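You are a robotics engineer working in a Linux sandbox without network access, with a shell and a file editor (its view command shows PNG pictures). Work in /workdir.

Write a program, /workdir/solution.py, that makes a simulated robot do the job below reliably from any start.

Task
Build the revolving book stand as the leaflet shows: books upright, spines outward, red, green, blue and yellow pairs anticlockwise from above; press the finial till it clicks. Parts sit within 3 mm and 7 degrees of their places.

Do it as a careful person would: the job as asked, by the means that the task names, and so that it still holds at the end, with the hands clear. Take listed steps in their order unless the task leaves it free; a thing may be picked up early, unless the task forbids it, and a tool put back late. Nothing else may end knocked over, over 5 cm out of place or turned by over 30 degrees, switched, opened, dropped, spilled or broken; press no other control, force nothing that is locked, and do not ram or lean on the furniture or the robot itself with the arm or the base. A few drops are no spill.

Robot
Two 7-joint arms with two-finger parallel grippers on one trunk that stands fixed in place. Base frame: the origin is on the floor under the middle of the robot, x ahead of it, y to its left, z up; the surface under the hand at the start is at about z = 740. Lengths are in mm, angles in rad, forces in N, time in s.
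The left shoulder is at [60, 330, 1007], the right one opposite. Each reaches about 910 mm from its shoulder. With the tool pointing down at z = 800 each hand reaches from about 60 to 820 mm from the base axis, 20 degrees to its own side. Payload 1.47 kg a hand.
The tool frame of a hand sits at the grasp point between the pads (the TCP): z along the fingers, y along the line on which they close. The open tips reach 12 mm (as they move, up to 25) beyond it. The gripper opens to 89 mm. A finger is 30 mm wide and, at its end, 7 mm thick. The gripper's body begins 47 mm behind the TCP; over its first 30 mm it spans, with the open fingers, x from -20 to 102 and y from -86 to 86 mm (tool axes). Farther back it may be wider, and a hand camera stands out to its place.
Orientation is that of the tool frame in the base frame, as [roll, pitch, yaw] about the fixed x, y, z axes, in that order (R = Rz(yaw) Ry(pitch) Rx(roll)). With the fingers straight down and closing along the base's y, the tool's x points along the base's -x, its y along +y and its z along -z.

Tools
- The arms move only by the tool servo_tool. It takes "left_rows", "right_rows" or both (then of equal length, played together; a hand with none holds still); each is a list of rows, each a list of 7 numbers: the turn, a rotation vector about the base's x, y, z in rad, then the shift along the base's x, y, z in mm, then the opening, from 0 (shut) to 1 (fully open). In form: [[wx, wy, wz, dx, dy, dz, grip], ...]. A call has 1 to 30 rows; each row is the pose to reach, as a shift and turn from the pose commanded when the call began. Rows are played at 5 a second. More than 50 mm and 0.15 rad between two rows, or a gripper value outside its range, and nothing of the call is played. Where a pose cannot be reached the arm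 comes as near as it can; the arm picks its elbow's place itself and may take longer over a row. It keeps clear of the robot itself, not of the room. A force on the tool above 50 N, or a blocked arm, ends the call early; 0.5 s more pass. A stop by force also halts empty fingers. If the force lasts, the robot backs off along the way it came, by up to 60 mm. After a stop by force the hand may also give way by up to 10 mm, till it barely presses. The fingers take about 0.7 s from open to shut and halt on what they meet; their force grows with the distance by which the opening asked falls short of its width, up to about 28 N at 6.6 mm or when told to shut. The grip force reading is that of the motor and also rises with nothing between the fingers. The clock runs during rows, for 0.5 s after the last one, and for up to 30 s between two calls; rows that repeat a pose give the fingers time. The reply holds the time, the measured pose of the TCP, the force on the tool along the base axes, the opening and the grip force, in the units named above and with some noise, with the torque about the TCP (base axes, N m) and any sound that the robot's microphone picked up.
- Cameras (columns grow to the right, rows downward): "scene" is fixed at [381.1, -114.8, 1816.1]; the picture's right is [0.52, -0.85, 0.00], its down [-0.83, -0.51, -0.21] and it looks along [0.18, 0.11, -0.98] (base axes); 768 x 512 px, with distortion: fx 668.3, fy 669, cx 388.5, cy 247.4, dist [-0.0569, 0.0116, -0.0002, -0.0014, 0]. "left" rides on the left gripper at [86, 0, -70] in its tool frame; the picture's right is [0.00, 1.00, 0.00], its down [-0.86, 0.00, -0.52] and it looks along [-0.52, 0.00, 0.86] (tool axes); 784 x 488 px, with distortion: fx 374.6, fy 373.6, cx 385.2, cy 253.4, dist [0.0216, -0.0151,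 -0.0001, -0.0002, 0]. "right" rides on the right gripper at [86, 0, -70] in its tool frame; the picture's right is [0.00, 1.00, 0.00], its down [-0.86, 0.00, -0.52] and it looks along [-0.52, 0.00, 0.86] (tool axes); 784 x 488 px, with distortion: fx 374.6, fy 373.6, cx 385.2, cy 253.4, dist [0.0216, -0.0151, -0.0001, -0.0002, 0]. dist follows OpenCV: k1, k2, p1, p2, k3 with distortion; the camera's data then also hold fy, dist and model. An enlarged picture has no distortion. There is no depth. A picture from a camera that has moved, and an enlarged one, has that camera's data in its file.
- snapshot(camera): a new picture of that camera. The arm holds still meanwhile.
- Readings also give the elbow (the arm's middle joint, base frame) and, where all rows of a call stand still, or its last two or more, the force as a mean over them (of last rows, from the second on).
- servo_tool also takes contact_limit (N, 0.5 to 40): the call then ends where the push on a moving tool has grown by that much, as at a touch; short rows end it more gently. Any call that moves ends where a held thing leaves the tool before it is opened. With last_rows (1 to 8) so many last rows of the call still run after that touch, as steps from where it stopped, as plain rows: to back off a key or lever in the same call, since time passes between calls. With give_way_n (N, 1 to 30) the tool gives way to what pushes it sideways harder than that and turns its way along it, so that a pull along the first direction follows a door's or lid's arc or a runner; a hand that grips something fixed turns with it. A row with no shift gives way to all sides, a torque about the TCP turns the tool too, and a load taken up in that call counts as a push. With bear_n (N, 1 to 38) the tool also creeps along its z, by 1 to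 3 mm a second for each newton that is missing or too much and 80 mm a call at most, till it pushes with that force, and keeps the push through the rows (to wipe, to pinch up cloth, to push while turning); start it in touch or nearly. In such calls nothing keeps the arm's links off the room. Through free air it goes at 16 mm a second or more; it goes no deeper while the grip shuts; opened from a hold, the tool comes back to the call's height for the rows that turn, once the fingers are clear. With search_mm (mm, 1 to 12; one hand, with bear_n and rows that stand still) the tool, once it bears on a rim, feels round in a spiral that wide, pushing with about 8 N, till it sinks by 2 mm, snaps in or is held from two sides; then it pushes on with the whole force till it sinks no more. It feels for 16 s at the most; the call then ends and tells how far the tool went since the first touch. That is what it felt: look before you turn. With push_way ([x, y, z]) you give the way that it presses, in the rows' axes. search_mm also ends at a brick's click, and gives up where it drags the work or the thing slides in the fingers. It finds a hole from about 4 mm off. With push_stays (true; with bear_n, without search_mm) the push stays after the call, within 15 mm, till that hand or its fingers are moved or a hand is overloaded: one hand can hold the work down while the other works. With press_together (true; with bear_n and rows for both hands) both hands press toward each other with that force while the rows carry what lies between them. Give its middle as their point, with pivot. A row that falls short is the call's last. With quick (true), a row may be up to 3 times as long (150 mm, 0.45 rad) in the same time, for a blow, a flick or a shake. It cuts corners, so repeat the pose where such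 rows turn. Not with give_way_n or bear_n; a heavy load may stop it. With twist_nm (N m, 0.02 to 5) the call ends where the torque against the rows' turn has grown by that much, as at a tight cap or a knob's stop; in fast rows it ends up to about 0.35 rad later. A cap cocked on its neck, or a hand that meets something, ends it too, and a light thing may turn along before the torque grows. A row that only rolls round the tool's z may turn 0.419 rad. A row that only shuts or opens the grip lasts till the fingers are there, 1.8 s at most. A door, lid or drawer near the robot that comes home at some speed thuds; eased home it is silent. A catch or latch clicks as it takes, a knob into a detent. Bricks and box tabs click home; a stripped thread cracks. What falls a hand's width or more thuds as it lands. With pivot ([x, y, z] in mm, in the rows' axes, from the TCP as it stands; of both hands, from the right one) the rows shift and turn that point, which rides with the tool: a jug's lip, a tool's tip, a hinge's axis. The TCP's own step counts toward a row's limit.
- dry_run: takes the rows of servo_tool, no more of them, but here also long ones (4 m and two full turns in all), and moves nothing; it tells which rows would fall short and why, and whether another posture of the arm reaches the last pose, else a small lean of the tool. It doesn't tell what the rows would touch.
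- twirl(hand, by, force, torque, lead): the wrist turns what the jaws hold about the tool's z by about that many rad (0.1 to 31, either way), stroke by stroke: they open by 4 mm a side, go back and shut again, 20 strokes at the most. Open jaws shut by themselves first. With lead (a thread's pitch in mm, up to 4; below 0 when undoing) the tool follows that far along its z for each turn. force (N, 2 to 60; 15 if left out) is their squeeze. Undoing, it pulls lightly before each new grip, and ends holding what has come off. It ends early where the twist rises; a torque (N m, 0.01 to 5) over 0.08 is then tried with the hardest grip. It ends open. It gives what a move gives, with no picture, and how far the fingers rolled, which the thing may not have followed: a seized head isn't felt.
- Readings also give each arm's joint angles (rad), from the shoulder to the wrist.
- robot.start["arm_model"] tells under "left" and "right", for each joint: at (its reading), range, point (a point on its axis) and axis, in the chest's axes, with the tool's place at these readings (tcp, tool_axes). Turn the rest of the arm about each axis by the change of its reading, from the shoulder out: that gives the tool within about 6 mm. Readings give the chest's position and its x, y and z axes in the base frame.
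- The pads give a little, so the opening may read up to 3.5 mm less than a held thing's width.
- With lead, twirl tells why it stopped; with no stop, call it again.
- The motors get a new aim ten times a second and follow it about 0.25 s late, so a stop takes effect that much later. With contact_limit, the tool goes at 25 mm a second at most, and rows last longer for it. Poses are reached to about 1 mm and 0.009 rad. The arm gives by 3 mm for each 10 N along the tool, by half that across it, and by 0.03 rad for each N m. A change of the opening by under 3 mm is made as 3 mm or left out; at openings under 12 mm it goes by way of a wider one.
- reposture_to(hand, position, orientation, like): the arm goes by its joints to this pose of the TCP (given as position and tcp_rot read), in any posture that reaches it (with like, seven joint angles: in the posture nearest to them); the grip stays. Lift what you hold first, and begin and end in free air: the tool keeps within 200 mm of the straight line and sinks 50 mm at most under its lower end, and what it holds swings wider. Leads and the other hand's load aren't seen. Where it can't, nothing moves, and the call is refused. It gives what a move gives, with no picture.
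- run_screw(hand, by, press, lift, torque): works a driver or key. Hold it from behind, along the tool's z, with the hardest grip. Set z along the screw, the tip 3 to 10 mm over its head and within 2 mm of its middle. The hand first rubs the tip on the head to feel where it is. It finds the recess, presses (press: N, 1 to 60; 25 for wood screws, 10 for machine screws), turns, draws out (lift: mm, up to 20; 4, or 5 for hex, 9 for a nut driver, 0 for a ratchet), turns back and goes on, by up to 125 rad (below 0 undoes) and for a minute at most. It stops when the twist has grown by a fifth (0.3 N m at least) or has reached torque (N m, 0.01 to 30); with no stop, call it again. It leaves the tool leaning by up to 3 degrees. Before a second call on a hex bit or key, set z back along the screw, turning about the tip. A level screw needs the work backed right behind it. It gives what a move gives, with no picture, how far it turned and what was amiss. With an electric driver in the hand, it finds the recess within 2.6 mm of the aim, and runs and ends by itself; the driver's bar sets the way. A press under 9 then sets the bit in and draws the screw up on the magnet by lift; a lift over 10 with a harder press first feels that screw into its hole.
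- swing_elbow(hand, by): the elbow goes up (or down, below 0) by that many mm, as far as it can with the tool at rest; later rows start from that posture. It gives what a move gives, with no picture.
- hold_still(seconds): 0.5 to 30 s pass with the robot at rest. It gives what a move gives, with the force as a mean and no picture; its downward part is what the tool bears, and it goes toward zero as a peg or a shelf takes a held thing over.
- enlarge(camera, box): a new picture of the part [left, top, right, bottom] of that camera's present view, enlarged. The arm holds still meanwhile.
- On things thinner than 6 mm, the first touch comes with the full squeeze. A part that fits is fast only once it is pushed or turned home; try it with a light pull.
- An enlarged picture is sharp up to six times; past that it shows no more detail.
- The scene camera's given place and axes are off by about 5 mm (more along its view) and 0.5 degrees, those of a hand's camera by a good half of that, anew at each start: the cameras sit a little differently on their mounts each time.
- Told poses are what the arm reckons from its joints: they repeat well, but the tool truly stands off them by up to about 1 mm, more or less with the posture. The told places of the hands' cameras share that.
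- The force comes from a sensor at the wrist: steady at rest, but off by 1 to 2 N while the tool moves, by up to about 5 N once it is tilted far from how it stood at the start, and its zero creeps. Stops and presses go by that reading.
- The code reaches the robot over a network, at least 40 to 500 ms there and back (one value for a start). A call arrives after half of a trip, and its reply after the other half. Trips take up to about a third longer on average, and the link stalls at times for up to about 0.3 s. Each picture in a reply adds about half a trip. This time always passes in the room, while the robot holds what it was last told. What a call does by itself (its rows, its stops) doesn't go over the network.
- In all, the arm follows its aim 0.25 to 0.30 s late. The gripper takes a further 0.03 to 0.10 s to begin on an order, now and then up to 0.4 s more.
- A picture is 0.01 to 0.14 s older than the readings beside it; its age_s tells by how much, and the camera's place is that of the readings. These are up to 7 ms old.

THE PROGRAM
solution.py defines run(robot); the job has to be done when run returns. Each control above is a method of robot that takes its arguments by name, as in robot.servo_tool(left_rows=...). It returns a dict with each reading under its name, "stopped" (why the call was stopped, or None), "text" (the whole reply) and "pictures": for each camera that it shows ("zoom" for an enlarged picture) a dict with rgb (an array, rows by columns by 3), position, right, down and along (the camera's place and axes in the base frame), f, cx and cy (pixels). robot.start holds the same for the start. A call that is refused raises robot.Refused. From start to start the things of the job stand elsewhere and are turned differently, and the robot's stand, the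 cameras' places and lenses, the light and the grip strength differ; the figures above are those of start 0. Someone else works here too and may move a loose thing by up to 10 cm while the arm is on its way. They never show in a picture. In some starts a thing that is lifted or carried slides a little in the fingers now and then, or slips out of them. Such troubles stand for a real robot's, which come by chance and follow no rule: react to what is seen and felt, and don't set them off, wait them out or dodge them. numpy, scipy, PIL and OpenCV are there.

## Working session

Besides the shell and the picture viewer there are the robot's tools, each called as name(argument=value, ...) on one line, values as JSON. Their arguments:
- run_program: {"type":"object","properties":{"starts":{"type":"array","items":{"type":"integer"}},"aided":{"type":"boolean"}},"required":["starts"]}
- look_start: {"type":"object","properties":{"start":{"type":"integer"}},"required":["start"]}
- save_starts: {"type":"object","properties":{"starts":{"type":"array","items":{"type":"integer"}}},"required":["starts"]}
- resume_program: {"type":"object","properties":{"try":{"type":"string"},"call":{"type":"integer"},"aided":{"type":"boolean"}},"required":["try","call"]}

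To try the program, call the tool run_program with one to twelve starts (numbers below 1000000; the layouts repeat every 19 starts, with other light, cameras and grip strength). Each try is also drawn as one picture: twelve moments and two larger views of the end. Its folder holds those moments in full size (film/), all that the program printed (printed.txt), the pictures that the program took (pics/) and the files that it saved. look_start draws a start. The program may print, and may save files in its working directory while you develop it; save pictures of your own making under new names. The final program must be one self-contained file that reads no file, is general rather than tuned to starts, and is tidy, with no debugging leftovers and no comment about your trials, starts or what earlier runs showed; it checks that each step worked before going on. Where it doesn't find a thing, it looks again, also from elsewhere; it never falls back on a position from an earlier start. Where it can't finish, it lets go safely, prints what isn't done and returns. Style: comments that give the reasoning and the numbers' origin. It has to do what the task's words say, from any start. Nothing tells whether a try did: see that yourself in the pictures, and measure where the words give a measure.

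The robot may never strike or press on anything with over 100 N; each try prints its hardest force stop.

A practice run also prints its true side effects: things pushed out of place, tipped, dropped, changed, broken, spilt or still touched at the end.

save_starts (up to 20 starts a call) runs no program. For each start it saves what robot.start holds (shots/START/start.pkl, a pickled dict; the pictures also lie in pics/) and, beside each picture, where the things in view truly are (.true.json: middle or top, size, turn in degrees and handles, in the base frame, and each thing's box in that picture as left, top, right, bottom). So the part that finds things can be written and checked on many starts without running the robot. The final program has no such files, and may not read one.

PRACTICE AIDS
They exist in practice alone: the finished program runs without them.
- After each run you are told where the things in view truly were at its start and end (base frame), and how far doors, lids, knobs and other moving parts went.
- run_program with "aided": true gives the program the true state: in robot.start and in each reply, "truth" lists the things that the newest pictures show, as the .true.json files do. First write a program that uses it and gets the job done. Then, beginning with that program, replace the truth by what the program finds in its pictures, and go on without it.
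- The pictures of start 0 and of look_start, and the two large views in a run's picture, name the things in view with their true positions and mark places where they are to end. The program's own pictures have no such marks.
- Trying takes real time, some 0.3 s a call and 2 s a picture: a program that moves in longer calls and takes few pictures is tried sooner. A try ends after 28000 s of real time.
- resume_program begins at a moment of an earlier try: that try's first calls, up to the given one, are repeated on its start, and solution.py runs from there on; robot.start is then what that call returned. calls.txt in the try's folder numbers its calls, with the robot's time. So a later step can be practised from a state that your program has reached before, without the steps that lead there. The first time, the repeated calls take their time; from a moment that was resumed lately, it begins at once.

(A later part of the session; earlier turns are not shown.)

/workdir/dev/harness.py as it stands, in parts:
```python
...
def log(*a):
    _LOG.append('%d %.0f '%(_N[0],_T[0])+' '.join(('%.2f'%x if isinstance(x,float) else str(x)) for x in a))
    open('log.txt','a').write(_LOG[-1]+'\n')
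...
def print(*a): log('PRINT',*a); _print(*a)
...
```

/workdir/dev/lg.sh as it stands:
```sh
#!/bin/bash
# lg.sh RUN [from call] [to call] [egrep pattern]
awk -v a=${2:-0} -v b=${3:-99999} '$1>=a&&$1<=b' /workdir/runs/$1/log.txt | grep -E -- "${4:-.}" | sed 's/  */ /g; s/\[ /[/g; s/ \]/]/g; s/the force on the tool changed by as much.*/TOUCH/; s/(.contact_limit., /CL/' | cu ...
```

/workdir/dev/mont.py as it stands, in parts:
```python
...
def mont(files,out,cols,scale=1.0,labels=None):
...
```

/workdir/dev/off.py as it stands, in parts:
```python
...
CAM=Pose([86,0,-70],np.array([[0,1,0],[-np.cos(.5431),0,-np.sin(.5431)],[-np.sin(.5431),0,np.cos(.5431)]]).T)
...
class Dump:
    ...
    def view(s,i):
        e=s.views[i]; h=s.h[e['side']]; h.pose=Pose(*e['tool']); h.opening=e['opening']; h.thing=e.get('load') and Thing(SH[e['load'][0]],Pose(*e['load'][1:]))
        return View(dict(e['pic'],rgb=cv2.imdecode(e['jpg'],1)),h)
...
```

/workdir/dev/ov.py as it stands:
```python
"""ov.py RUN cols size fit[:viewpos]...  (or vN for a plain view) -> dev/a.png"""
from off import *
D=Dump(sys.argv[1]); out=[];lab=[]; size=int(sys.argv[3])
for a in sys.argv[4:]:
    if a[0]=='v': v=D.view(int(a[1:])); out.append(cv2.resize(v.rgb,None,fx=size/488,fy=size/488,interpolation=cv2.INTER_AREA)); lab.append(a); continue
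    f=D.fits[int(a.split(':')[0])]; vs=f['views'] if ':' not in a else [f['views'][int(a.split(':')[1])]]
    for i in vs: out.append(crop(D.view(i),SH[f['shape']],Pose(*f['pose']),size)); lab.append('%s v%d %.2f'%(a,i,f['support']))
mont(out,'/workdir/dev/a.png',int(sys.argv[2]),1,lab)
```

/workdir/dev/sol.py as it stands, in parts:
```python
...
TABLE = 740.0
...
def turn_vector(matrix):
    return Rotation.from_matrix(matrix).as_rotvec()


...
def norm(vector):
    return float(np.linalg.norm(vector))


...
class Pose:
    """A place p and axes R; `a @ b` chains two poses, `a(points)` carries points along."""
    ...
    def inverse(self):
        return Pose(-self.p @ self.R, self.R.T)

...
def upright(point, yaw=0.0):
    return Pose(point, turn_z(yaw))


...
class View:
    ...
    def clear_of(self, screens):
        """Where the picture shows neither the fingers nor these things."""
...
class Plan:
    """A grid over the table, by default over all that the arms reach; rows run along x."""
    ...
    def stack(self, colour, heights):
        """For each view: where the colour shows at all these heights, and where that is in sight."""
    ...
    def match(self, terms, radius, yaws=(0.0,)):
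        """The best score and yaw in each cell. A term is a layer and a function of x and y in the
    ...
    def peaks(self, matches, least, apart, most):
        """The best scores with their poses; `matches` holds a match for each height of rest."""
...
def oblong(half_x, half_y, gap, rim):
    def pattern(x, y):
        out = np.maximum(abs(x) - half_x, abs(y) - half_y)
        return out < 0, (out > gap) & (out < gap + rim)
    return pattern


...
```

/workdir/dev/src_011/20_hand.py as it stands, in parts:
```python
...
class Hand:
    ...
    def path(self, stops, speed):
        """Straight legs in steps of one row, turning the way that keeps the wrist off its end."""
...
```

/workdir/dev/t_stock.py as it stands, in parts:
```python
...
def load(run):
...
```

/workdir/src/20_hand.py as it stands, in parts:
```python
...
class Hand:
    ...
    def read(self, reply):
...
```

View /workdir/dev/a.png

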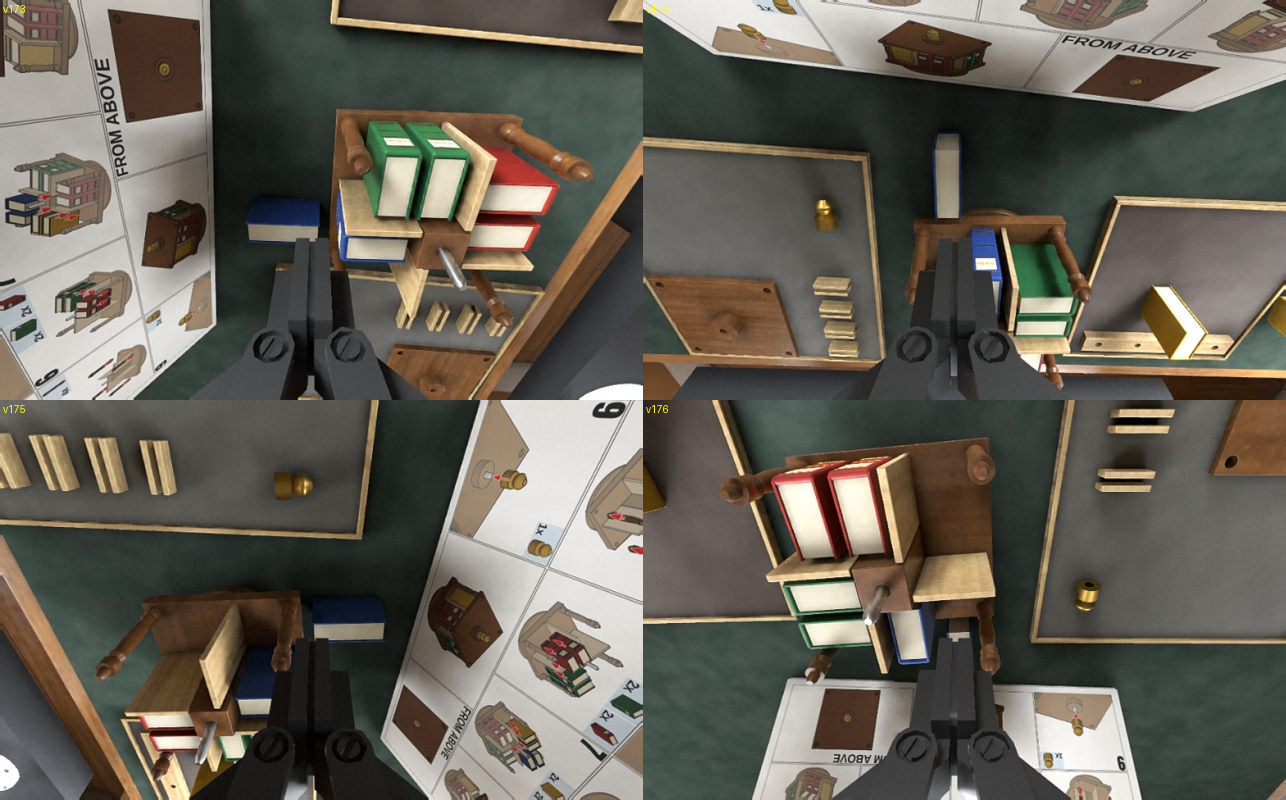

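```bash
cd /workdir && W=150 dev/lg.sh 013_start32 60 90 'fit#.* foot'; python3 - <<'Q'
import re,glob
for f in sorted(glob.glob('runs/01[23]_*/log.txt')):
    L=open(f).read().split('\n')
    for i,l in enumerate(L):
        if 'SEE_LOAD' in l:
            c=l.split()[0]; j=i-1; s=[]
            while L[j].split()[0]==c and 'fit#' in L[j]: s.insert(0,re.search(r's=([\d.]+)',L[j]).group(1)); j-=1
            if len(s)>2 or float(s[0])<0.8 or float(s[-1])<.65: print(f[5:16],c,re.sub(' +',' ',l.split('SEE_LOAD')[1]),s)
Q
grep -h SEE_LOAD runs/01[23]_*/log.txt | sed 's/.*SEE_LOAD //; s/ moved.*//' | sort | uniq -c | awk '{$1="";printf "%s;",$0}'
```

```text
63 169 fit#86 foot [21] s=0.96 [477.53 -118.82 740.] yaw -0.00 lean [-0. -0.] step [-0.24 -0.68 0.] [0. -0. -0.]
65 172 fit#87 foot [22] s=0.90 [477.67 -118.73 740.] yaw -0.00 lean [-0. 0.] step [-0.1 -0.59 -0.] [-0. -0. -0.]
88 206 fit#94 foot [28] s=0.76 [477.96 -118.98 740.] yaw -0.00 lean [-0. 0.] step [0.36 -0.21 -0.] [-0. -0. -0.]
90 210 fit#95 foot [29] s=0.00 [477.6 -118.78 740.] yaw -0.00 lean [0. 0.] step [0. 0. 0.] [0. 0. 0.]
012_start0/ 134  finial n 28 moved [ 0.28 -0.64 0.25] [ 0.05 -0. 0.12] ['0.75', '0.92']
013_start32 171  partition n 20 moved [0.52 0.05 0.06] [-0.09 0.13 0.12] ['0.75', '0.82']
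013_start33 114  lower deck n 132 moved [ 0.61 -0.32 5.41] [0.18 0.22 0.19] ['0.33', '0.99', '0.97']
013_start33 141  partition n 19 moved [-0.32 0.8 -0.25] [-0.09 -0.01 -0.02] ['0.79', '0.90']
013_start33 210  partition n 21 moved [ 0.51 -0.53 5.87] [-0.03 0.23 0.56] ['0.05', '0.95', '0.87']
013_start33 213  partition n 21 moved [ 1.38 -0.02 0.73] [-0.03 0.31 0.08] ['0.52', '0.71']
013_start33 230  partition n 21 moved [ 0.22 -0.29 0.39] [ 0.05 -0. -0.09] ['0.48', '0.79']
013_start33 256  partition n 21 moved [0.63 0.1 0.12] [0.07 0.17 0.43] ['0.29', '0.81', '0.71', '0.76', '0.68']
013_start33 280  partition n 21 moved [-0.19 0.44 0.59] [ 0.02 -0.27 0.16] ['0.38', '0.67', '0.62', '0.76', '0.77']
013_start33 329  post n 19 moved [-0.26 0.81 -0.08] [-0.17 -0.08 0. ] ['0.53', '0.74']
013_start33 332  post n 19 moved [-0.01 -0.41 -0.03] [0.01 0.06 0. ] ['0.79', '0.75']
013_start33 357  post n 19 moved [0.21 0.01 0.17] [-0.01 0.03 -0. ] ['0.68', '0.65']
013_start33 381  post n 17 moved [0.11 0.01 0.04] [-0.06 0.04 0. ] ['0.82', '0.59']
013_start33 384  post n 17 moved [-0.5 0.44 -0.49] [-0.08 -0.09 0. ] ['0.94', '0.60']
013_start34 148  partition n 21 moved [-0.08 -0.39 -0.02] [ 0.05 -0.13 -0.07] ['0.76', '0.82']
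013_start34 241  post n 16 moved [ 0.12 0.51 -0.1 ] [-0.01 0.08 -0. ] ['0.62', '0.73']
013_start34 244  post n 16 moved [-0.1 -0.57 -0.2 ] [0.06 0.03 0. ] ['0.75', '0.68']
013_start34 268  post n 20 moved [-0.2 0.44 -0.09] [ 0.07 -0.06 0. ] ['0.65', '0.74']
013_start34 291  post n 16 moved [ 0.17 -0.53 -0.06] [ 0.07 0.07 -0. ] ['0.69', '0.59']
013_start34 399  red book n 28 moved [0.5 0.11 0.06] [-0.05 0.08 -0.12] ['0.79', '0.84']
013_start34 403  red book n 28 moved [-0.69 -0.4 -0.16] [ 0.08 -0.12 -0.12] ['0.79', '0.73']
013_start34 537  blue book n 31 moved [ 0.42 -0.76 0.24] [ 0.28 -0.1 -0.13] ['0.52', '0.52', '0.81', '0.87', '0.63']
013_start34 541  blue book n 31 moved [0.21 0.12 0.21] [0.06 0. 0.04] ['0.52', '0.55', '0.81', '0.81', '0.60']
 bearing ring n 53; bearing ring n 56; bearing ring n 59; bearing ring n 61; bearing ring n 64; bearing ring n 66; blue book n 25; blue book n 31; finial n 23; finial n 26; finial n 28; finial n 29; green book n 25; green book n 30; lower deck n 117; lower deck n 122; lower deck n 128; lower deck n 130; lower deck n 131; lower deck n 132; lower deck n 135; partition n 19; partition n 20; partition n 21; post n 16; post n 17; post n 19; post n 20; red book n 28; red book n 36; top deck n 80; top deck n 88; top deck n 89; top deck n 90;
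```

```bash
cd /workdir/dev && export OMP_NUM_THREADS=1 OPENBLAS_NUM_THREADS=1 && cat > /tmp/a.py <<'Q'
import sys; sys.path.insert(0,'/workdir/dev')
from off import *
for run in ('013_start33','013_start34'):
  D=Dump(run)
  for side in ('left','right'):
    X=[]
    for i,e in enumerate(D.views):
        if e['side']!=side: continue
        p=e['pic']; u,_,v=np.linalg.svd(np.array([p[k] for k in("right","down","along")],float).T); c=Pose(*e['tool']).inverse()@Pose(p['position'],u@v)
        X.append(np.r_[c.p,1000*turn_vector(c.R@CAM.R.T)])
    X=np.array(X); print(run,side,X[0],X.mean(0),X.std(0),abs(X-X.mean(0)).max(0))
print({k:v for k,v in D.views[50]['pic'].items()})
Q
python3 /tmp/a.py; python3 ov.py 013_start32 2 400 v28 v29
```

```text
013_start33 left [ 86.74   0.05 -69.43  -0.93  -0.85  -0.02] [ 86.68  -0.   -69.17   0.1   -0.62   0.11] [0.2  0.21 0.22 0.78 0.95 0.7 ] [0.44 0.48 0.8  1.76 2.47 1.6 ]
013_start33 right [ 85.8   -0.16 -69.6   -1.75   0.52  -0.42] [ 85.98   0.33 -69.51   0.13  -0.19   0.12] [0.18 0.22 0.18 0.81 0.93 0.66] [0.45 0.76 0.42 2.33 1.93 1.72]
013_start34 left [ 86.6   -0.16 -69.1    0.08  -1.57   0.19] [ 86.67  -0.02 -69.17  -0.08  -0.01   0.71] [0.17 0.18 0.22 0.88 0.91 0.67] [0.39 0.49 0.77 2.37 1.91 1.49]
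013_start34 right [ 86.1    0.38 -69.5    0.25  -1.18   0.4 ] [ 85.97   0.3  -69.49  -0.3   -0.2    0.76] [0.19 0.22 0.2  1.07 1.03 0.67] [0.53 0.7  0.54 3.2  3.01 1.79]
{'position': array([533.9,  66.7, 953.8]), 'right': array([ 1.  , -0.01,  0.01]), 'down': array([-0.01, -0.85,  0.52]), 'along': array([ 0.  , -0.52, -0.85]), 'f': 556.4, 'cx': 437.5, 'cy': 167.5, 'age_s': 0.077}
```

View /workdir/dev/a.png

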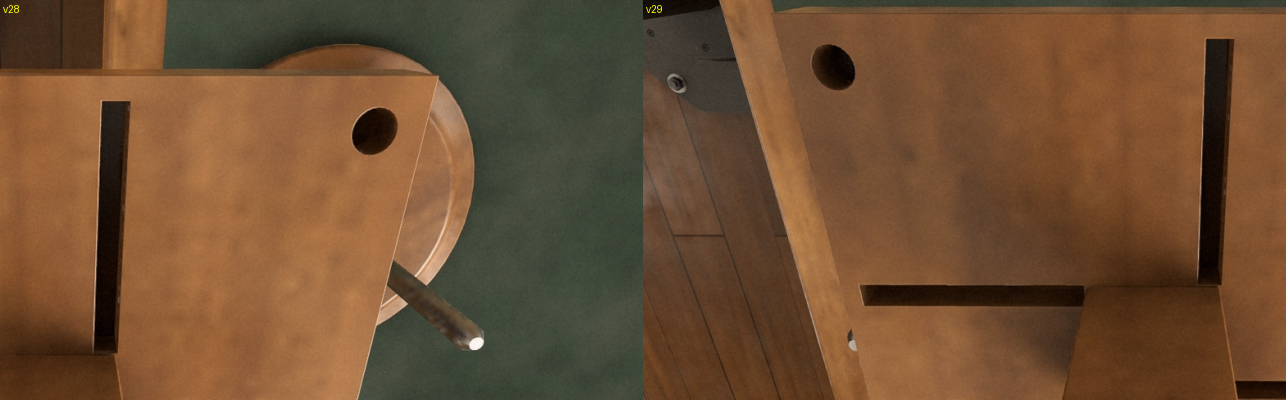

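```bash
cd /workdir/dev && export OMP_NUM_THREADS=1 OPENBLAS_NUM_THREADS=1 && cat > /tmp/a.py <<'Q'
import sys; sys.path.insert(0,'/workdir/dev')
from off import *
def told(e):
    p=e['pic']; u,_,v=np.linalg.svd(np.array([p[k] for k in("right","down","along")],float).T); return Pose(p['position'],u@v)
for run in ('013_start33','013_start34'):
  D=Dump(run); X=[]
  for a,b in zip(D.views,D.views[1:]):
    if b['call']==a['call']+1 and a['side']==b['side']:
        d=told(a).inverse()@told(b); X.append(np.r_[d.p,1000*turn_vector(d.R)])
  print(len(X),'consecutive',np.std(X,0))
  for side in ('left','right'):
    C=[Pose(*e['tool']).inverse()@told(e) for e in D.views if e['side']==side]
    L=Pose(np.mean([c.p for c in C],0),Rotation.from_matrix([c.R for c in C]).mean().as_matrix())
    A=[];B=[]
    for f in D.fits:
        if f['shape']=='lower deck' and len(f['views'])==1 and f['support']>.8 and abs(f['pose'][0][2]-766)<2:
            e=D.views[f['views'][0]]
            if e['side']!=side or not e['load']: continue
            p=Pose(*f['pose']); A.append(p.p); B.append((Pose(*e['tool'])@L@told(e).inverse()@p).p)
    if A: print(side,len(A),'told',np.diff(A,axis=0).std(0),'reading',np.diff(B,axis=0).std(0))
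Q
python3 /tmp/a.py
```

```text
22 consecutive [0.09 0.07 0.09 0.15 0.12 0.12]
left 11 told [0.61 0.48 0.13] reading [0.74 0.48 0.31]
right 6 told [0.18 0.23 0.25] reading [0.19 0.61 0.44]
28 consecutive [0.09 0.11 0.16 0.18 0.21 0.12]
left 8 told [0.29 0.33 0.24] reading [0.23 0.52 0.5 ]
right 17 told [0.23 0.31 0.3 ] reading [0.47 0.37 0.33]
```

```bash
cd /workdir && W=150 dev/lg.sh 013_start33 202 296 'SETTLE|LOWER|fit#|SEE_L' | cut -d' ' -f1,3- | head -70
```

```text
202 fit#166 partition [61] s=0.96 [480.4 45.1 747.07] yaw 90.18 lean [0.17 0.26] step [0.16 -0.35 -0.27] [-0.02 -0.03 0.13]
206 fit#167 partition [62] s=0.79 [480.7 44.84 747.56] yaw 90.14 lean [0.13 0.17] step [0.21 0.02 -0.34] [0.11 0.17 -0.19]
210 fit#168 partition [63] s=0.05 [446.7 -173.54 883.35] yaw 89.62 lean [0.2 -0.18] step [-0.01 -0. -0.01] [-0. -0. 0.]
210 fit#169 partition [63] s=0.95 [446.68 -174. 877.49] yaw 89.62 lean [0.2 0.05] step [-0.2 -0. -5.87] [-0. 0.23 0.]
210 fit#170 partition [63] s=0.87 [447.22 -174.01 877.49] yaw 89.06 lean [0.24 0.05] step [0. -0.59 -0.] [0.04 0. -0.56]
210 SEE_LOAD partition n 21 moved [0.51 -0.53 5.87] [-0.03 0.23 0.56]
211 fit#171 lower deck [64] s=0.92 [459.7 -129.44 765.07] yaw -0.28 lean [0.02 -0.04] step [-1.12 0.54 -0.17] [-0.26 -0.15 -0.03]
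213 fit#172 partition [65] s=0.52 [445.08 -178.9 795.95] yaw 89.58 lean [-0.17 0.13] step [-0.96 -0. -0.74] [0. 0.31 -0.]
213 fit#173 partition [65] s=0.71 [445.12 -178.9 795.95] yaw 89.50 lean [-0.15 0.13] step [-0. -0.07 -0.] [0.03 0. -0.08]
213 SEE_LOAD partition n 21 moved [1.38 -0.02 0.73] [-0.03 0.31 0.08]
214 fit#174 lower deck [66] s=0.94 [459.95 -129.6 764.94] yaw -0.26 lean [0.04 0.09] step [0.26 -0.05 -0.13] [-0.13 0.01 0.02]
216 SETTLE [-0.08 -0.17 -0.47] yaw -0.41 lean [0.03 0.24]
218 LOWER partition False [446.34 -173.8 775.35] 771.02
220 SETTLE [-0.28 -0.12 -0.38] yaw 0.11 lean [0.04 -0.04]
222 LOWER partition False [446.35 -173.6 775.35] 771.02
225 SETTLE [0.35 0.04 -0.28] yaw 0.11 lean [0.04 -0.04]
227 LOWER partition False [446.65 -174. 775.35] 771.02
230 fit#175 partition [67] s=0.48 [444.65 -177.82 796.46] yaw 89.73 lean [0.08 0.13] step [-0.22 -0. -0.39] [0. -0. -0.]
230 fit#176 partition [67] s=0.79 [444.94 -177.82 796.46] yaw 89.82 lean [0.03 0.13] step [0. -0.22 -0.] [-0.05 -0. 0.09]
230 SEE_LOAD partition n 21 moved [0.22 -0.29 0.39] [0.05 -0. -0.09]
231 fit#177 lower deck [68] s=0.98 [459.69 -128.38 765.21] yaw -0.02 lean [0.06 0.02] step [-0.24 1.16 0.28] [0.07 0.02 0.24]
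236 SETTLE [-1.1 0.47 -0.27] yaw -0.39 lean [0.73 0.15]
237 LOWER partition False [445.91 -172.97 780.58] 771.24
243 SETTLE [0.14 0.57 1.31] yaw -0.21 lean [-0.07 0.14]
245 LOWER partition False [445.84 -172.34 774.85] 771.24
251 SETTLE [0.49 -0.18 0.31] yaw -0.10 lean [-0.18 -0.1]
253 LOWER partition False [447.14 -172.64 774.85] 771.24
256 fit#178 partition [69] s=0.29 [445.13 -176.37 797.22] yaw 89.76 lean [0.04 0.01] step [-0.39 -0. -0.13] [0. 0.17 -0.]
256 fit#179 partition [69] s=0.81 [445.14 -174.96 793.13] yaw 89.76 lean [0.04 -0.12] step [0.83 0. -4.23] [-0. 0.05 0.]
256 fit#180 partition [69] s=0.71 [445.13 -175.88 796.1] yaw 89.76 lean [0.03 -0.83] step [-1.08 0. -1.24] [0. -0.67 0.]
256 fit#181 partition [69] s=0.76 [445.12 -178.18 794.41] yaw 89.76 lean [0.04 1.08] step [-0.72 -0. -2.98] [-0. 1.24 -0.]
256 fit#182 partition [69] s=0.68 [445.04 -176.37 797.22] yaw 89.33 lean [-0.04 0.01] step [-0. 0.18 -0.] [-0.07 0. -0.43]
256 SEE_LOAD partition n 21 moved [0.63 0.1 0.12] [0.07 0.17 0.43]
257 fit#183 lower deck [70] s=0.95 [458.57 -127.83 765.29] yaw 0.97 lean [-0.12 0.03] step [-1.28 0.56 0.07] [-0.01 -0.19 1.]
262 SETTLE [-0.7 0.15 2.35] yaw -0.15 lean [0.15 0.03]
263 LOWER partition False [444.87 -171.75 784.63] 771.28
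269 SETTLE [0.27 -0.61 2.04] yaw -0.04 lean [-0.31 0.02]
270 LOWER partition False [445.56 -173.46 784.72] 771.28
276 SETTLE [-0.45 0.11 2.56] yaw -0.21 lean [0.49 -0.08]
277 LOWER partition False [446.19 -171.82 784.84] 771.28
280 fit#184 partition [71] s=0.38 [445.54 -175.33 795.94] yaw 91.33 lean [-0.37 -0.33] step [-0.18 0. -0.58] [0. -0.27 -0.]
280 fit#185 partition [71] s=0.67 [445.54 -174.42 793.57] yaw 91.33 lean [-0.37 -0.22] step [0.89 -0. -2.96] [-0. -0.15 0.]
280 fit#186 partition [71] s=0.62 [445.54 -174.93 795.91] yaw 91.33 lean [-0.36 -0.92] step [-0.6 -0. -0.6] [-0. -0.86 0.]
280 fit#187 partition [71] s=0.76 [445.53 -173.73 792.34] yaw 91.33 lean [-0.38 -0.02] step [1.86 -0. -4.19] [-0. 0.04 0.]
280 fit#188 partition [71] s=0.77 [445.1 -175.35 795.94] yaw 91.17 lean [-0.38 -0.33] step [0. 0.46 0.] [-0.01 -0. -0.16]
280 SEE_LOAD partition n 21 moved [-0.19 0.44 0.59] [0.02 -0.27 0.16]
281 fit#189 lower deck [72] s=0.93 [458.9 -127.7 765.47] yaw -7.19 lean [0.07 0.04] step [0.49 0.13 0.18] [-0.02 0.19 -8.16]
286 SETTLE [-0.69 0.08 1.22] yaw -0.11 lean [0.09 0.23]
287 LOWER partition False [438.89 -169.9 783.55] 771.52
290 SETTLE [0.31 0.08 0.82] yaw 0.07 lean [-0.01 -0.36]
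292 LOWER partition True [440.56 -170.43 774.14] 771.52
295 fit#190 partition [73] s=0.93 [439.86 -170.79 771.42] yaw 83.92 lean [0.67 1.12] step [-0.26 -0.35 -0.11] [0.47 1.14 1.11]
```

```bash
cd /workdir && for r in runs/0*; do [ -f $r/log.txt ] && grep -B5 'left the tool' $r/log.txt | grep ' \. ' | sed "s#^#${r#runs/} #; s/  */ /g" | cut -c1-175; done
```

```text
011_start2 440 825 . r ser 4 [ 35.1 -28.3 -38.4] -> [365.8, -321.6, 861.5] F [0.6, -0.2, -0.3] o 33.20 j357 [0.01 0.01 2.36] 
011_start2 442 827 . r ser 2 [ 0.7 0.3 -12. ] -> [366.6, -320.7, 849.5] F [0.5, -0.1, -0.6] o 33.20 j357 [0.02 0.01 2.36] 
011_start2 443 829 . r ser 6 [ 0. -0.1 -25.7] ('contact_limit', 5) -> [366.8, -321.2, 823.7] F [0.6, -0.2, -0.4] o 33.20 j357 [0.02 0.01 2.35] 
011_start2 444 830 . r ser 1 [0. 0. 0.] -> [366.7, -321.2, 823.5] F [0.3, 0.0, -0.1] o 24.00 j357 [0.02 0.01 2.35] 
011_start2 445 832 . r ser 4 [ 0. 0. 25.] -> [366.9, -321.3, 848.8] F [0.5, 0.1, -0.7] o 0.00 j357 [0.02 0.01 2.35] {'stopped': 'stopped in row 4 (right hand): the held thing 
011_start2 585 1105 . r ser 2 [ -0.3 2.1 -12. ] -> [585.1, -329.8, 840.8] F [0.7, 0.5, -0.5] o 33.20 j357 [-0.55 0.27 -1.56] 
011_start2 586 1107 . r ser 6 [ 0. -0.1 -26.8] ('contact_limit', 5) -> [585.4, -330.2, 814.2] F [0.7, 0.7, -0.7] o 33.20 j357 [-0.52 0.31 -1.59] 
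011_start2 587 1108 . r ser 1 [0. 0. 0.] -> [585.4, -330.3, 814.4] F [0.6, 0.8, -0.4] o 24.00 j357 [-0.52 0.31 -1.59] 
011_start2 588 1110 . r ser 4 [ 0. 0. 25.] -> [585.1, -330.2, 839.1] F [0.7, 0.8, -1.3] o 24.00 j357 [-0.53 0.27 -1.57] 
011_start2 589 1112 . r ser 5 [ 0. 0. 159.7] -> [584.8, -330.0, 999.1] F [0.8, 0.7, -1.4] o 24.00 j357 [-0.56 0.11 -1.46] 
011_start2 590 1114 . r ser 12 [-137.8 370.6 -0.5] -> [485.9, -60.9, 998.9] F [0.9, 0.1, -0.4] o 0.00 j357 [-0.25 0.02 -0.98] {'stopped': 'stopped in row 7 (right hand): the h
013_start33 405 703 . r ser 9 [ -0.1 -0. -42. ] ('contact_limit', 5) -> [380.2, -402.5, 845.2] F [-0.1, 0.6, -0.3] o 28.10 j357 [-0.34 -0.16 -2.19] 
013_start33 406 704 . r ser 1 [0. 0. 0.] -> [380.4, -402.5, 845.5] F [-0.1, 0.6, -0.1] o 13.20 j357 [-0.34 -0.16 -2.19] 
013_start33 408 706 . r ser 4 [ 0. 0. 25.] -> [380.0, -402.2, 869.8] F [0.2, 0.4, -0.5] o 13.20 j357 [-0.33 -0.17 -2.18] 
013_start33 409 708 . r ser 3 [ 0. 0. 57.8] -> [380.2, -402.1, 927.8] F [0.1, 0.7, -0.5] o 13.20 j357 [-0.3 -0.17 -2.17] 
013_start33 410 710 . r ser 20 [ 44. 116.8 42.1] -> [407.5, -329.3, 928.2] F [0.2, 0.1, 0.0] o 0.00 j357 [ 0.02 -0. -0.83] {'stopped': 'stopped in row 10 (right hand): the hel
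013_start34 328 580 . r ser 2 [ 0.6 -0.3 -12. ] -> [535.6, -297.0, 850.0] F [-0.2, 0.3, 0.3] o 32.70 j357 [ 0.17 -0.04 0.04] 
013_start34 329 582 . r ser 6 [ 0. -0. -25.2] ('contact_limit', 5) -> [536.2, -297.2, 825.4] F [-0.3, 0.5, 0.4] o 32.70 j357 [ 0.16 -0.06 0.06] 
013_start34 330 583 . r ser 1 [0. 0. 0.] -> [536.3, -297.4, 825.0] F [-0.1, 0.3, 0.5] o 24.10 j357 [ 0.16 -0.06 0.07] 
013_start34 332 585 . r ser 4 [-0. 0. 25.] -> [535.8, -297.7, 850.2] F [0.0, 0.5, -0.5] o 24.10 j357 [ 0.16 -0.04 0.05] 
013_start34 333 587 . r ser 3 [ 0. 0. 60.3] -> [536.2, -297.4, 910.2] F [0.0, 0.5, 0.4] o 0.00 j357 [ 0.17 -0.02 0.04] {'stopped': 'stopped in row 3 (right hand): the held thi
```

```bash
cd /workdir/dev && export OMP_NUM_THREADS=1 OPENBLAS_NUM_THREADS=1 && W=150 ./lg.sh 013_start33 0 317 'fit#.* post' | cut -d' ' -f1,3-; W=150 ./lg.sh 013_start31 0 17 'fit#.* post' | cut -d' ' -f1,3-; cat t_stock.py
```

```text
11 fit#27 post [2, 3, 4, 5] s=0.11 [291.09 -554.72 749.11] yaw -0.00 lean [0.34 -0.25] step [2.38 -1.94 -0.9] [0.25 0.34 -0.]
11 fit#28 post [2, 3, 4, 5] s=0.14 [283.74 -664.99 750.43] yaw -0.00 lean [-0.39 0.11] step [0.41 -0.9 0.43] [-0.11 -0.39 -0.]
11 fit#29 post [2, 3, 4, 5] s=0.50 [381.74 -457.72 750.62] yaw -0.00 lean [-0.56 0.71] step [-0.74 -1.61 0.61] [-0.71 -0.56 -0.]
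11 fit#30 post [2, 3, 4, 5] s=0.13 [195.71 -471.96 750.78] yaw 0.00 lean [0.05 0.31] step [1.26 10.81 0.78] [-0.31 0.05 -0.]
11 fit#31 post [2, 3, 4, 5] s=0.24 [735.14 -76.08 749.96] yaw -0.00 lean [0.06 -0.64] step [2.2 -0.63 -0.04] [0.64 0.06 -0.]
11 fit#32 post [2, 3, 4, 5] s=0.54 [380.4 -291.23 752.59] yaw 0.00 lean [-0.04 -0.25] step [1.37 -0.94 2.59] [0.25 -0.04 0.]
317 fit#204 post [79, 80, 81, 82] s=0.62 [381.07 -289.52 751.71] yaw 0.00 lean [-0.26 -0.26] step [0.48 1.7 -0.89] [0.02 -0.22 -0.]
317 fit#205 post [79, 80, 81, 82] s=0.68 [380.42 -457.31 750.29] yaw 0.00 lean [-0.1 -0.25] step [-0.93 -0.42 -0.32] [0.97 0.46 -0.]
317 fit#206 post [79, 80, 81, 82] s=0.69 [380.31 -345.38 751.18] yaw -0.00 lean [0.17 -0.17] step [1.45 0.47 1.18] [0.17 0.17 -0.]
317 fit#207 post [79, 80, 81, 82] s=0.09 [196.06 -488.74 749.04] yaw -0.00 lean [-1.24 0.03] step [0.5 -0.21 -0.97] [-0.03 -1.24 -0.]
317 fit#208 post [79, 80, 81, 82] s=0.28 [401.54 -304.57 754.35] yaw 0.03 lean [-3.24 -1.14] step [-4.23 1.45 4.26] [1.14 -3.24 -0.]
317 fit#209 post [79, 80, 81, 82] s=0.26 [599.18 -383.97 750.96] yaw -0.01 lean [0.89 -0.76] step [-1.06 3.38 0.95] [0.76 0.89 0.]
317 fit#210 post [79, 80, 81, 82] s=0.19 [301.71 -474.52 746.99] yaw 0.00 lean [0.35 0.33] step [1.01 5.27 -3.01] [-0.33 0.35 0.]
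13 fit#28 post [2, 3, 4, 5] s=0.60 [425.97 -188.15 750.82] yaw -0.00 lean [0.24 -0.21] step [0.67 -1.33 0.81] [0.21 0.24 -0.]
13 fit#29 post [2, 3, 4, 5] s=0.57 [427.1 -241.41 745.92] yaw -0.00 lean [-0.02 0.01] step [0.08 1.1 -4.08] [-0.01 -0.02 -0.]
13 fit#30 post [2, 3, 4, 5] s=0.13 [514.09 -288.72 751.94] yaw 0.00 lean [0.74 0.36] step [0.73 0.59 1.93] [-0.36 0.74 0.]
13 fit#31 post [2, 3, 4, 5] s=0.50 [427.62 -297.45 743.21] yaw -0.00 lean [-0.06 0.51] step [-0.93 3.99 -6.79] [-0.51 -0.06 -0.]
13 fit#32 post [2, 3, 4, 5] s=0.29 [593.7 -32.65 748.45] yaw -0.00 lean [-0.1 0.04] step [9.11 1.38 -1.55] [-0.04 -0.1 0.]
13 fit#33 post [2, 3, 4, 5] s=0.16 [189.74 -472.43 749.46] yaw -0.00 lean [0.39 -0.51] step [-4.43 3.63 -0.55] [0.51 0.39 -0.]
from off import *
def load(run):
    b=Job.__new__(Job); b.loose=[];b.built=[];b.fixtures=np.zeros((1,3)); b.hints=[];b.tried=[];b.doubted=[];b.deck=None;b.trying=None
    if run.startswith('006'):
        L=pickle.load(open('/workdir/runs/'+run+'/log.pkl','rb')); H={'left':FH(),'right':FH()}
        b.overviews={s:[mkview(e['pic'],H[s]) for e in L if e['side']==s] for s in H}
        for s in H: H[s].balance=b.overviews[s][0].felt_balance(); H[s].side=s
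        T=[t for e in L for t in e['truth']]
    else:
        D=Dump(run); H=D.h; b.overviews={'right':[D.view(i) for i in range(2,6)],'left':[D.view(i) for i in range(6,10)]}
        T=[t for e in D.views[2:10] for t in e['truth'] or []]
    for s,h in H.items():
        h.__class__=Hand; h.sign=1 if s=='left' else -1; h.aim=tool_pose([400,330*h.sign,1000],0); h.joints=np.zeros(7); h.thing=None
    b.left,b.right=H['left'],H['right']; b.working=b.left
    return b,T
if __name__=='__main__':
  for run in sys.argv[1:]:
    b,T=load(run); t0=time.time()
    b.review(b.right); b.review(b.left); line=run+' missing %s '%[(k.name,c) for k,c in b.missing()]; t1=time.time()
    for t in b.loose:
        d=[(norm(t.middle[:2]-q['centre'][:2]),q) for q in T if t.shape.name in q['name']]
        d=min(d,key=lambda x:x[0]) if d else (0,None)
        h=b.right if t.shape in PARTS_OF['right'] else b.left
        ok=b.choose(h,t,{BOOK:book_grasps,FINIAL:finial_grasps,POST:post_grasps}.get(t.shape,plain_grasps)); g=b.trying
        if 8<d[0]<35 or d[0]>110 or not ok: line+=' | %s d%.0f %s'%(t,d[0],ok or (g and 'aside w%.0f tilt %.2f room %.1f cost %.0f'%(g.width,np.arcsin(g.R[2,0]),h.room(b.obstacles(t),g,g.opening),g.cost)))
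    pickle.dump([(t.shape.name,t.pose.p,t.pose.R,t.cover) for t in b.loose],open('/tmp/stock_%s.pkl'%run,'wb'))
    print(line,'%.0fs %.1fs'%(t1-t0,time.time()-t1),flush=True)
```

```bash
cd /workdir/dev && export OMP_NUM_THREADS=1 OPENBLAS_NUM_THREADS=1 && cat > /tmp/a.py <<'Q'
import sys; sys.path.insert(0,'/workdir/dev')
from t_stock import *
def rect(v,pose,z,hx,hy,k):
    cam=v.camera; o=pose([hx,hy,z])
    H=v.K@cam.R.T@np.c_[-pose.R[:,1]/k,-pose.R[:,0]/k,o-cam.p]
    return cv2.warpPerspective(v.rgb,H,(int(2*hy*k),int(2*hx*k)),flags=cv2.INTER_CUBIC|cv2.WARP_INVERSE_MAP)
out=[];lab=[]
for run in ('013_start31','013_start32','013_start33','012_start0','012_start9'):
    b,T=load(run); V=b.overviews['left']+b.overviews['right']; plan=Plan(V)
    covered=-plan.stack("felt",[TABLE])[0].max(0)
    for (x,y),side in (((173,147),'left'),((137,125),'right')):
        s,pose=plan.peaks({TABLE:plan.match([(covered,oblong(x,y,2,8))],242,np.radians(np.arange(-21,22,1.5)))},0.5,100,1)[0]
        ims=np.array([rect(v,pose,18,190,165,1.1) for v in b.overviews[side]],float); w=(ims.sum(3,keepdims=True)>0)
        out.append((ims.sum(0)/np.maximum(w.sum(0),1)).astype(np.uint8)); lab.append('%s %.2f %s %.0f'%(run[4:],s,pose.p[:2].round(),np.degrees(pose.yaw)))
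mont(out[::2]+out[1::2],'/workdir/dev/a.png',5,1,lab[::2]+lab[1::2])
Q
python3 /tmp/a.py
```

```text
(no output)
```

View /workdir/dev/a.png

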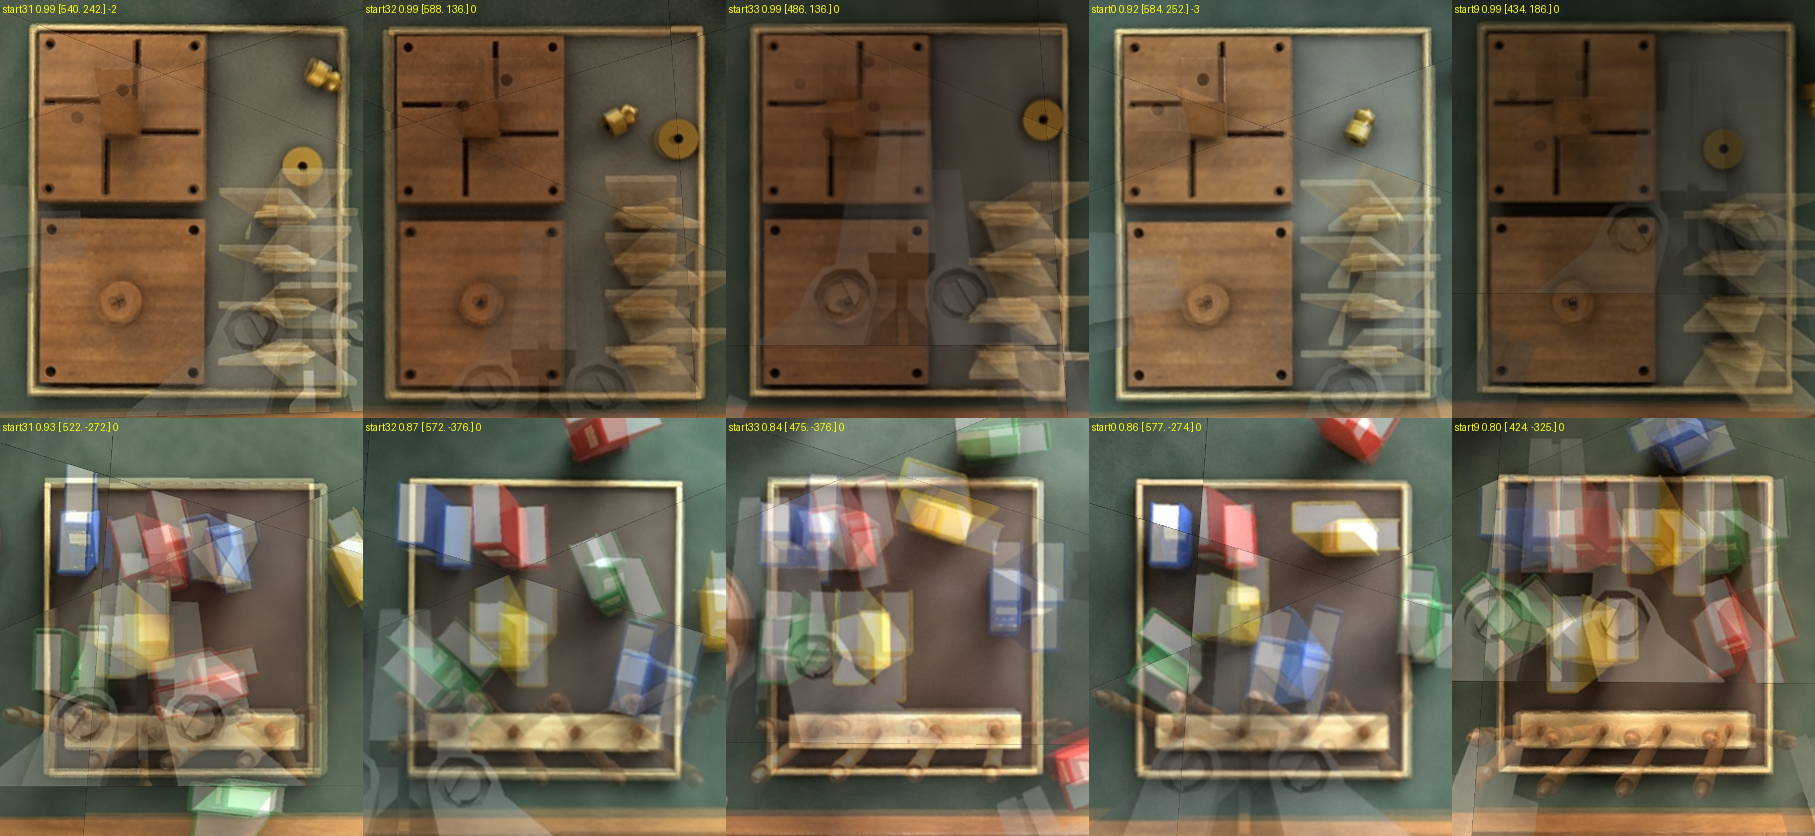

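```bash
cd /workdir/dev && export OMP_NUM_THREADS=1 OPENBLAS_NUM_THREADS=1 && cat > /tmp/a.py <<'Q'
import sys; sys.path.insert(0,'/workdir/dev')
from t_stock import *
def rect(v,pose,z,hx,hy,k):
    cam=v.camera; o=pose([hx,hy,z])
    H=v.K@cam.R.T@np.c_[-pose.R[:,1]/k,-pose.R[:,0]/k,o-cam.p]
    return cv2.warpPerspective(np.dstack([v.rgb,(v.clear_of([])*255).astype(np.uint8)]),H,(int(2*hy*k),int(2*hx*k)),flags=cv2.INTER_LINEAR|cv2.WARP_INVERSE_MAP).astype(float)
def prof(views,pose,hx,hy,axis,zs):
    # for each z: edge strength profile across axis, product over views
    res=[]
    for z in zs:
        P=[]
        for v in views:
            im=rect(v,pose,z,hx,hy,4)
            if im[...,3].mean()<250: continue
            p=im[...,:3].mean(1-axis); P.append(np.linalg.norm(np.gradient(p,axis=0),axis=1))
        res.append(np.exp(np.mean(np.log(np.array(P)+.3),0)))
    res=np.array(res); h=(hx,hy)[axis]
    mx=ndimage.maximum_filter(res,(7,7)); idx=np.argwhere((res==mx)&(res>.3*res.max()))
    print('  n',len(P),[('z%.1f'%zs[i],'at %.1f'%(h-j/4),'%.1f'%res[i,j]) for i,j in sorted(idx,key=lambda q:-res[tuple(q)])[:6]])
D=Dump('013_start33'); V=[D.view(i) for i in list(range(114,118))+list(range(139,143))+list(range(127,131))+list(range(146,150))]; V=[v for v in V if v.hand.side=='right']
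print('right tray near rim x0=342');prof(V,upright([342,-400,740]),14,20,0,np.arange(6,28,.5))
print('right tray far rim x0=608');prof(V,upright([608,-470,740]),14,15,0,np.arange(6,28,.5))
print('right rim y0=-498');prof(V,upright([420,-498,740]),15,14,1,np.arange(6,28,.5))
print('left rim y0=-253');prof(V,upright([370,-253,740]),15,14,1,np.arange(6,28,.5))
print('rack x0=380');prof(V,upright([380,-430,740]),26,15,0,np.arange(6,34,.5))
print('rack y0=-480');prof(V,upright([380,-480,740]),8,12,1,np.arange(6,34,.5))
print('rack y0=-270');prof(V,upright([380,-270,740]),8,12,1,np.arange(6,34,.5))
D=Dump('013_start34'); V=[D.view(i) for i in range(173,len(D.views)) if D.views[i]['pic'].get('dist') is not None]
P=upright([476,118,740],np.radians(-2))
print('rail x0 = partition 4');prof(V,P,18,10,0,np.arange(6,34,.5))
print('rail y');prof(V,P@Pose([6,0,0]),1.5,32,1,np.arange(6,34,.5))
print('rim y0=-52');prof(V,P@Pose([130,-52,0]),15,14,1,np.arange(6,28,.5))
print('rim y0=234');prof(V,P@Pose([100,234,0]),15,14,1,np.arange(6,28,.5))
print('rim x0=170');prof(V,P@Pose([170,0,0]),14,15,0,np.arange(6,28,.5))
print('rim x0=-162');prof(V,P@Pose([-162,20,0]),12,15,0,np.arange(6,28,.5))
Q
python3 /tmp/a.py
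```

```text
right tray near rim x0=342
  n 10 [('z11.0', 'at 3.5', '34.7'), ('z16.5', 'at 1.5', '16.1'), ('z6.0', 'at -3.5', '16.0'), ('z10.5', 'at -2.0', '15.9')]
right tray far rim x0=608
  n 7 [('z11.5', 'at 2.0', '7.3'), ('z16.0', 'at -4.0', '6.1'), ('z12.0', 'at -3.8', '5.9'), ('z7.5', 'at 1.8', '5.6'), ('z22.0', 'at -11.2', '5.2'), ('z19.5', 'at -13.0', '5.1')]
right rim y0=-498
  n 12 [('z11.0', 'at 3.5', '36.6'), ('z10.5', 'at -1.8', '33.6'), ('z16.5', 'at 3.5', '12.9')]
left rim y0=-253
  n 10 [('z11.5', 'at -1.2', '22.8'), ('z11.5', 'at 3.8', '20.8'), ('z16.5', 'at 0.0', '10.4'), ('z6.0', 'at 2.8', '10.1')]
rack x0=380
  n 11 [('z18.5', 'at -15.0', '26.4'), ('z12.5', 'at 17.2', '19.5'), ('z17.5', 'at 16.0', '16.0'), ('z14.0', 'at -17.2', '10.8')]
rack y0=-480
  n 13 [('z17.0', 'at 0.0', '29.4')]
rack y0=-270
  n 11 [('z18.5', 'at 1.0', '26.9')]
rail x0 = partition 4
  n 29 [('z23.5', 'at -1.0', '29.1'), ('z23.0', 'at 4.2', '23.1'), ('z23.0', 'at 9.5', '19.4'), ('z23.0', 'at -6.2', '19.1'), ('z29.0', 'at -2.0', '17.8'), ('z30.5', 'at 2.8', '17.8')]
rail y
  n 27 [('z22.5', 'at 18.2', '13.8'), ('z23.5', 'at -21.5', '12.7'), ('z9.0', 'at -22.0', '5.5'), ('z14.5', 'at -25.2', '4.2')]
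rim y0=-52
  n 27 [('z11.0', 'at -4.2', '13.3'), ('z11.0', 'at 0.8', '13.1'), ('z6.5', 'at -1.2', '8.6'), ('z15.0', 'at -3.0', '7.1'), ('z6.0', 'at -7.0', '4.8')]
rim y0=234
  n 16 [('z10.0', 'at 0.2', '19.7'), ('z10.0', 'at -4.8', '15.6'), ('z18.0', 'at -5.2', '11.3')]
rim x0=170
  n 27 [('z11.5', 'at 5.5', '18.4'), ('z9.5', 'at 0.0', '13.7'), ('z20.5', 'at 0.8', '6.4')]
rim x0=-162
  n 22 [('z13.5', 'at -2.0', '24.7'), ('z11.5', 'at 3.0', '20.9'), ('z27.5', 'at 5.5', '8.6'), ('z23.0', 'at 2.5', '7.5')]
```

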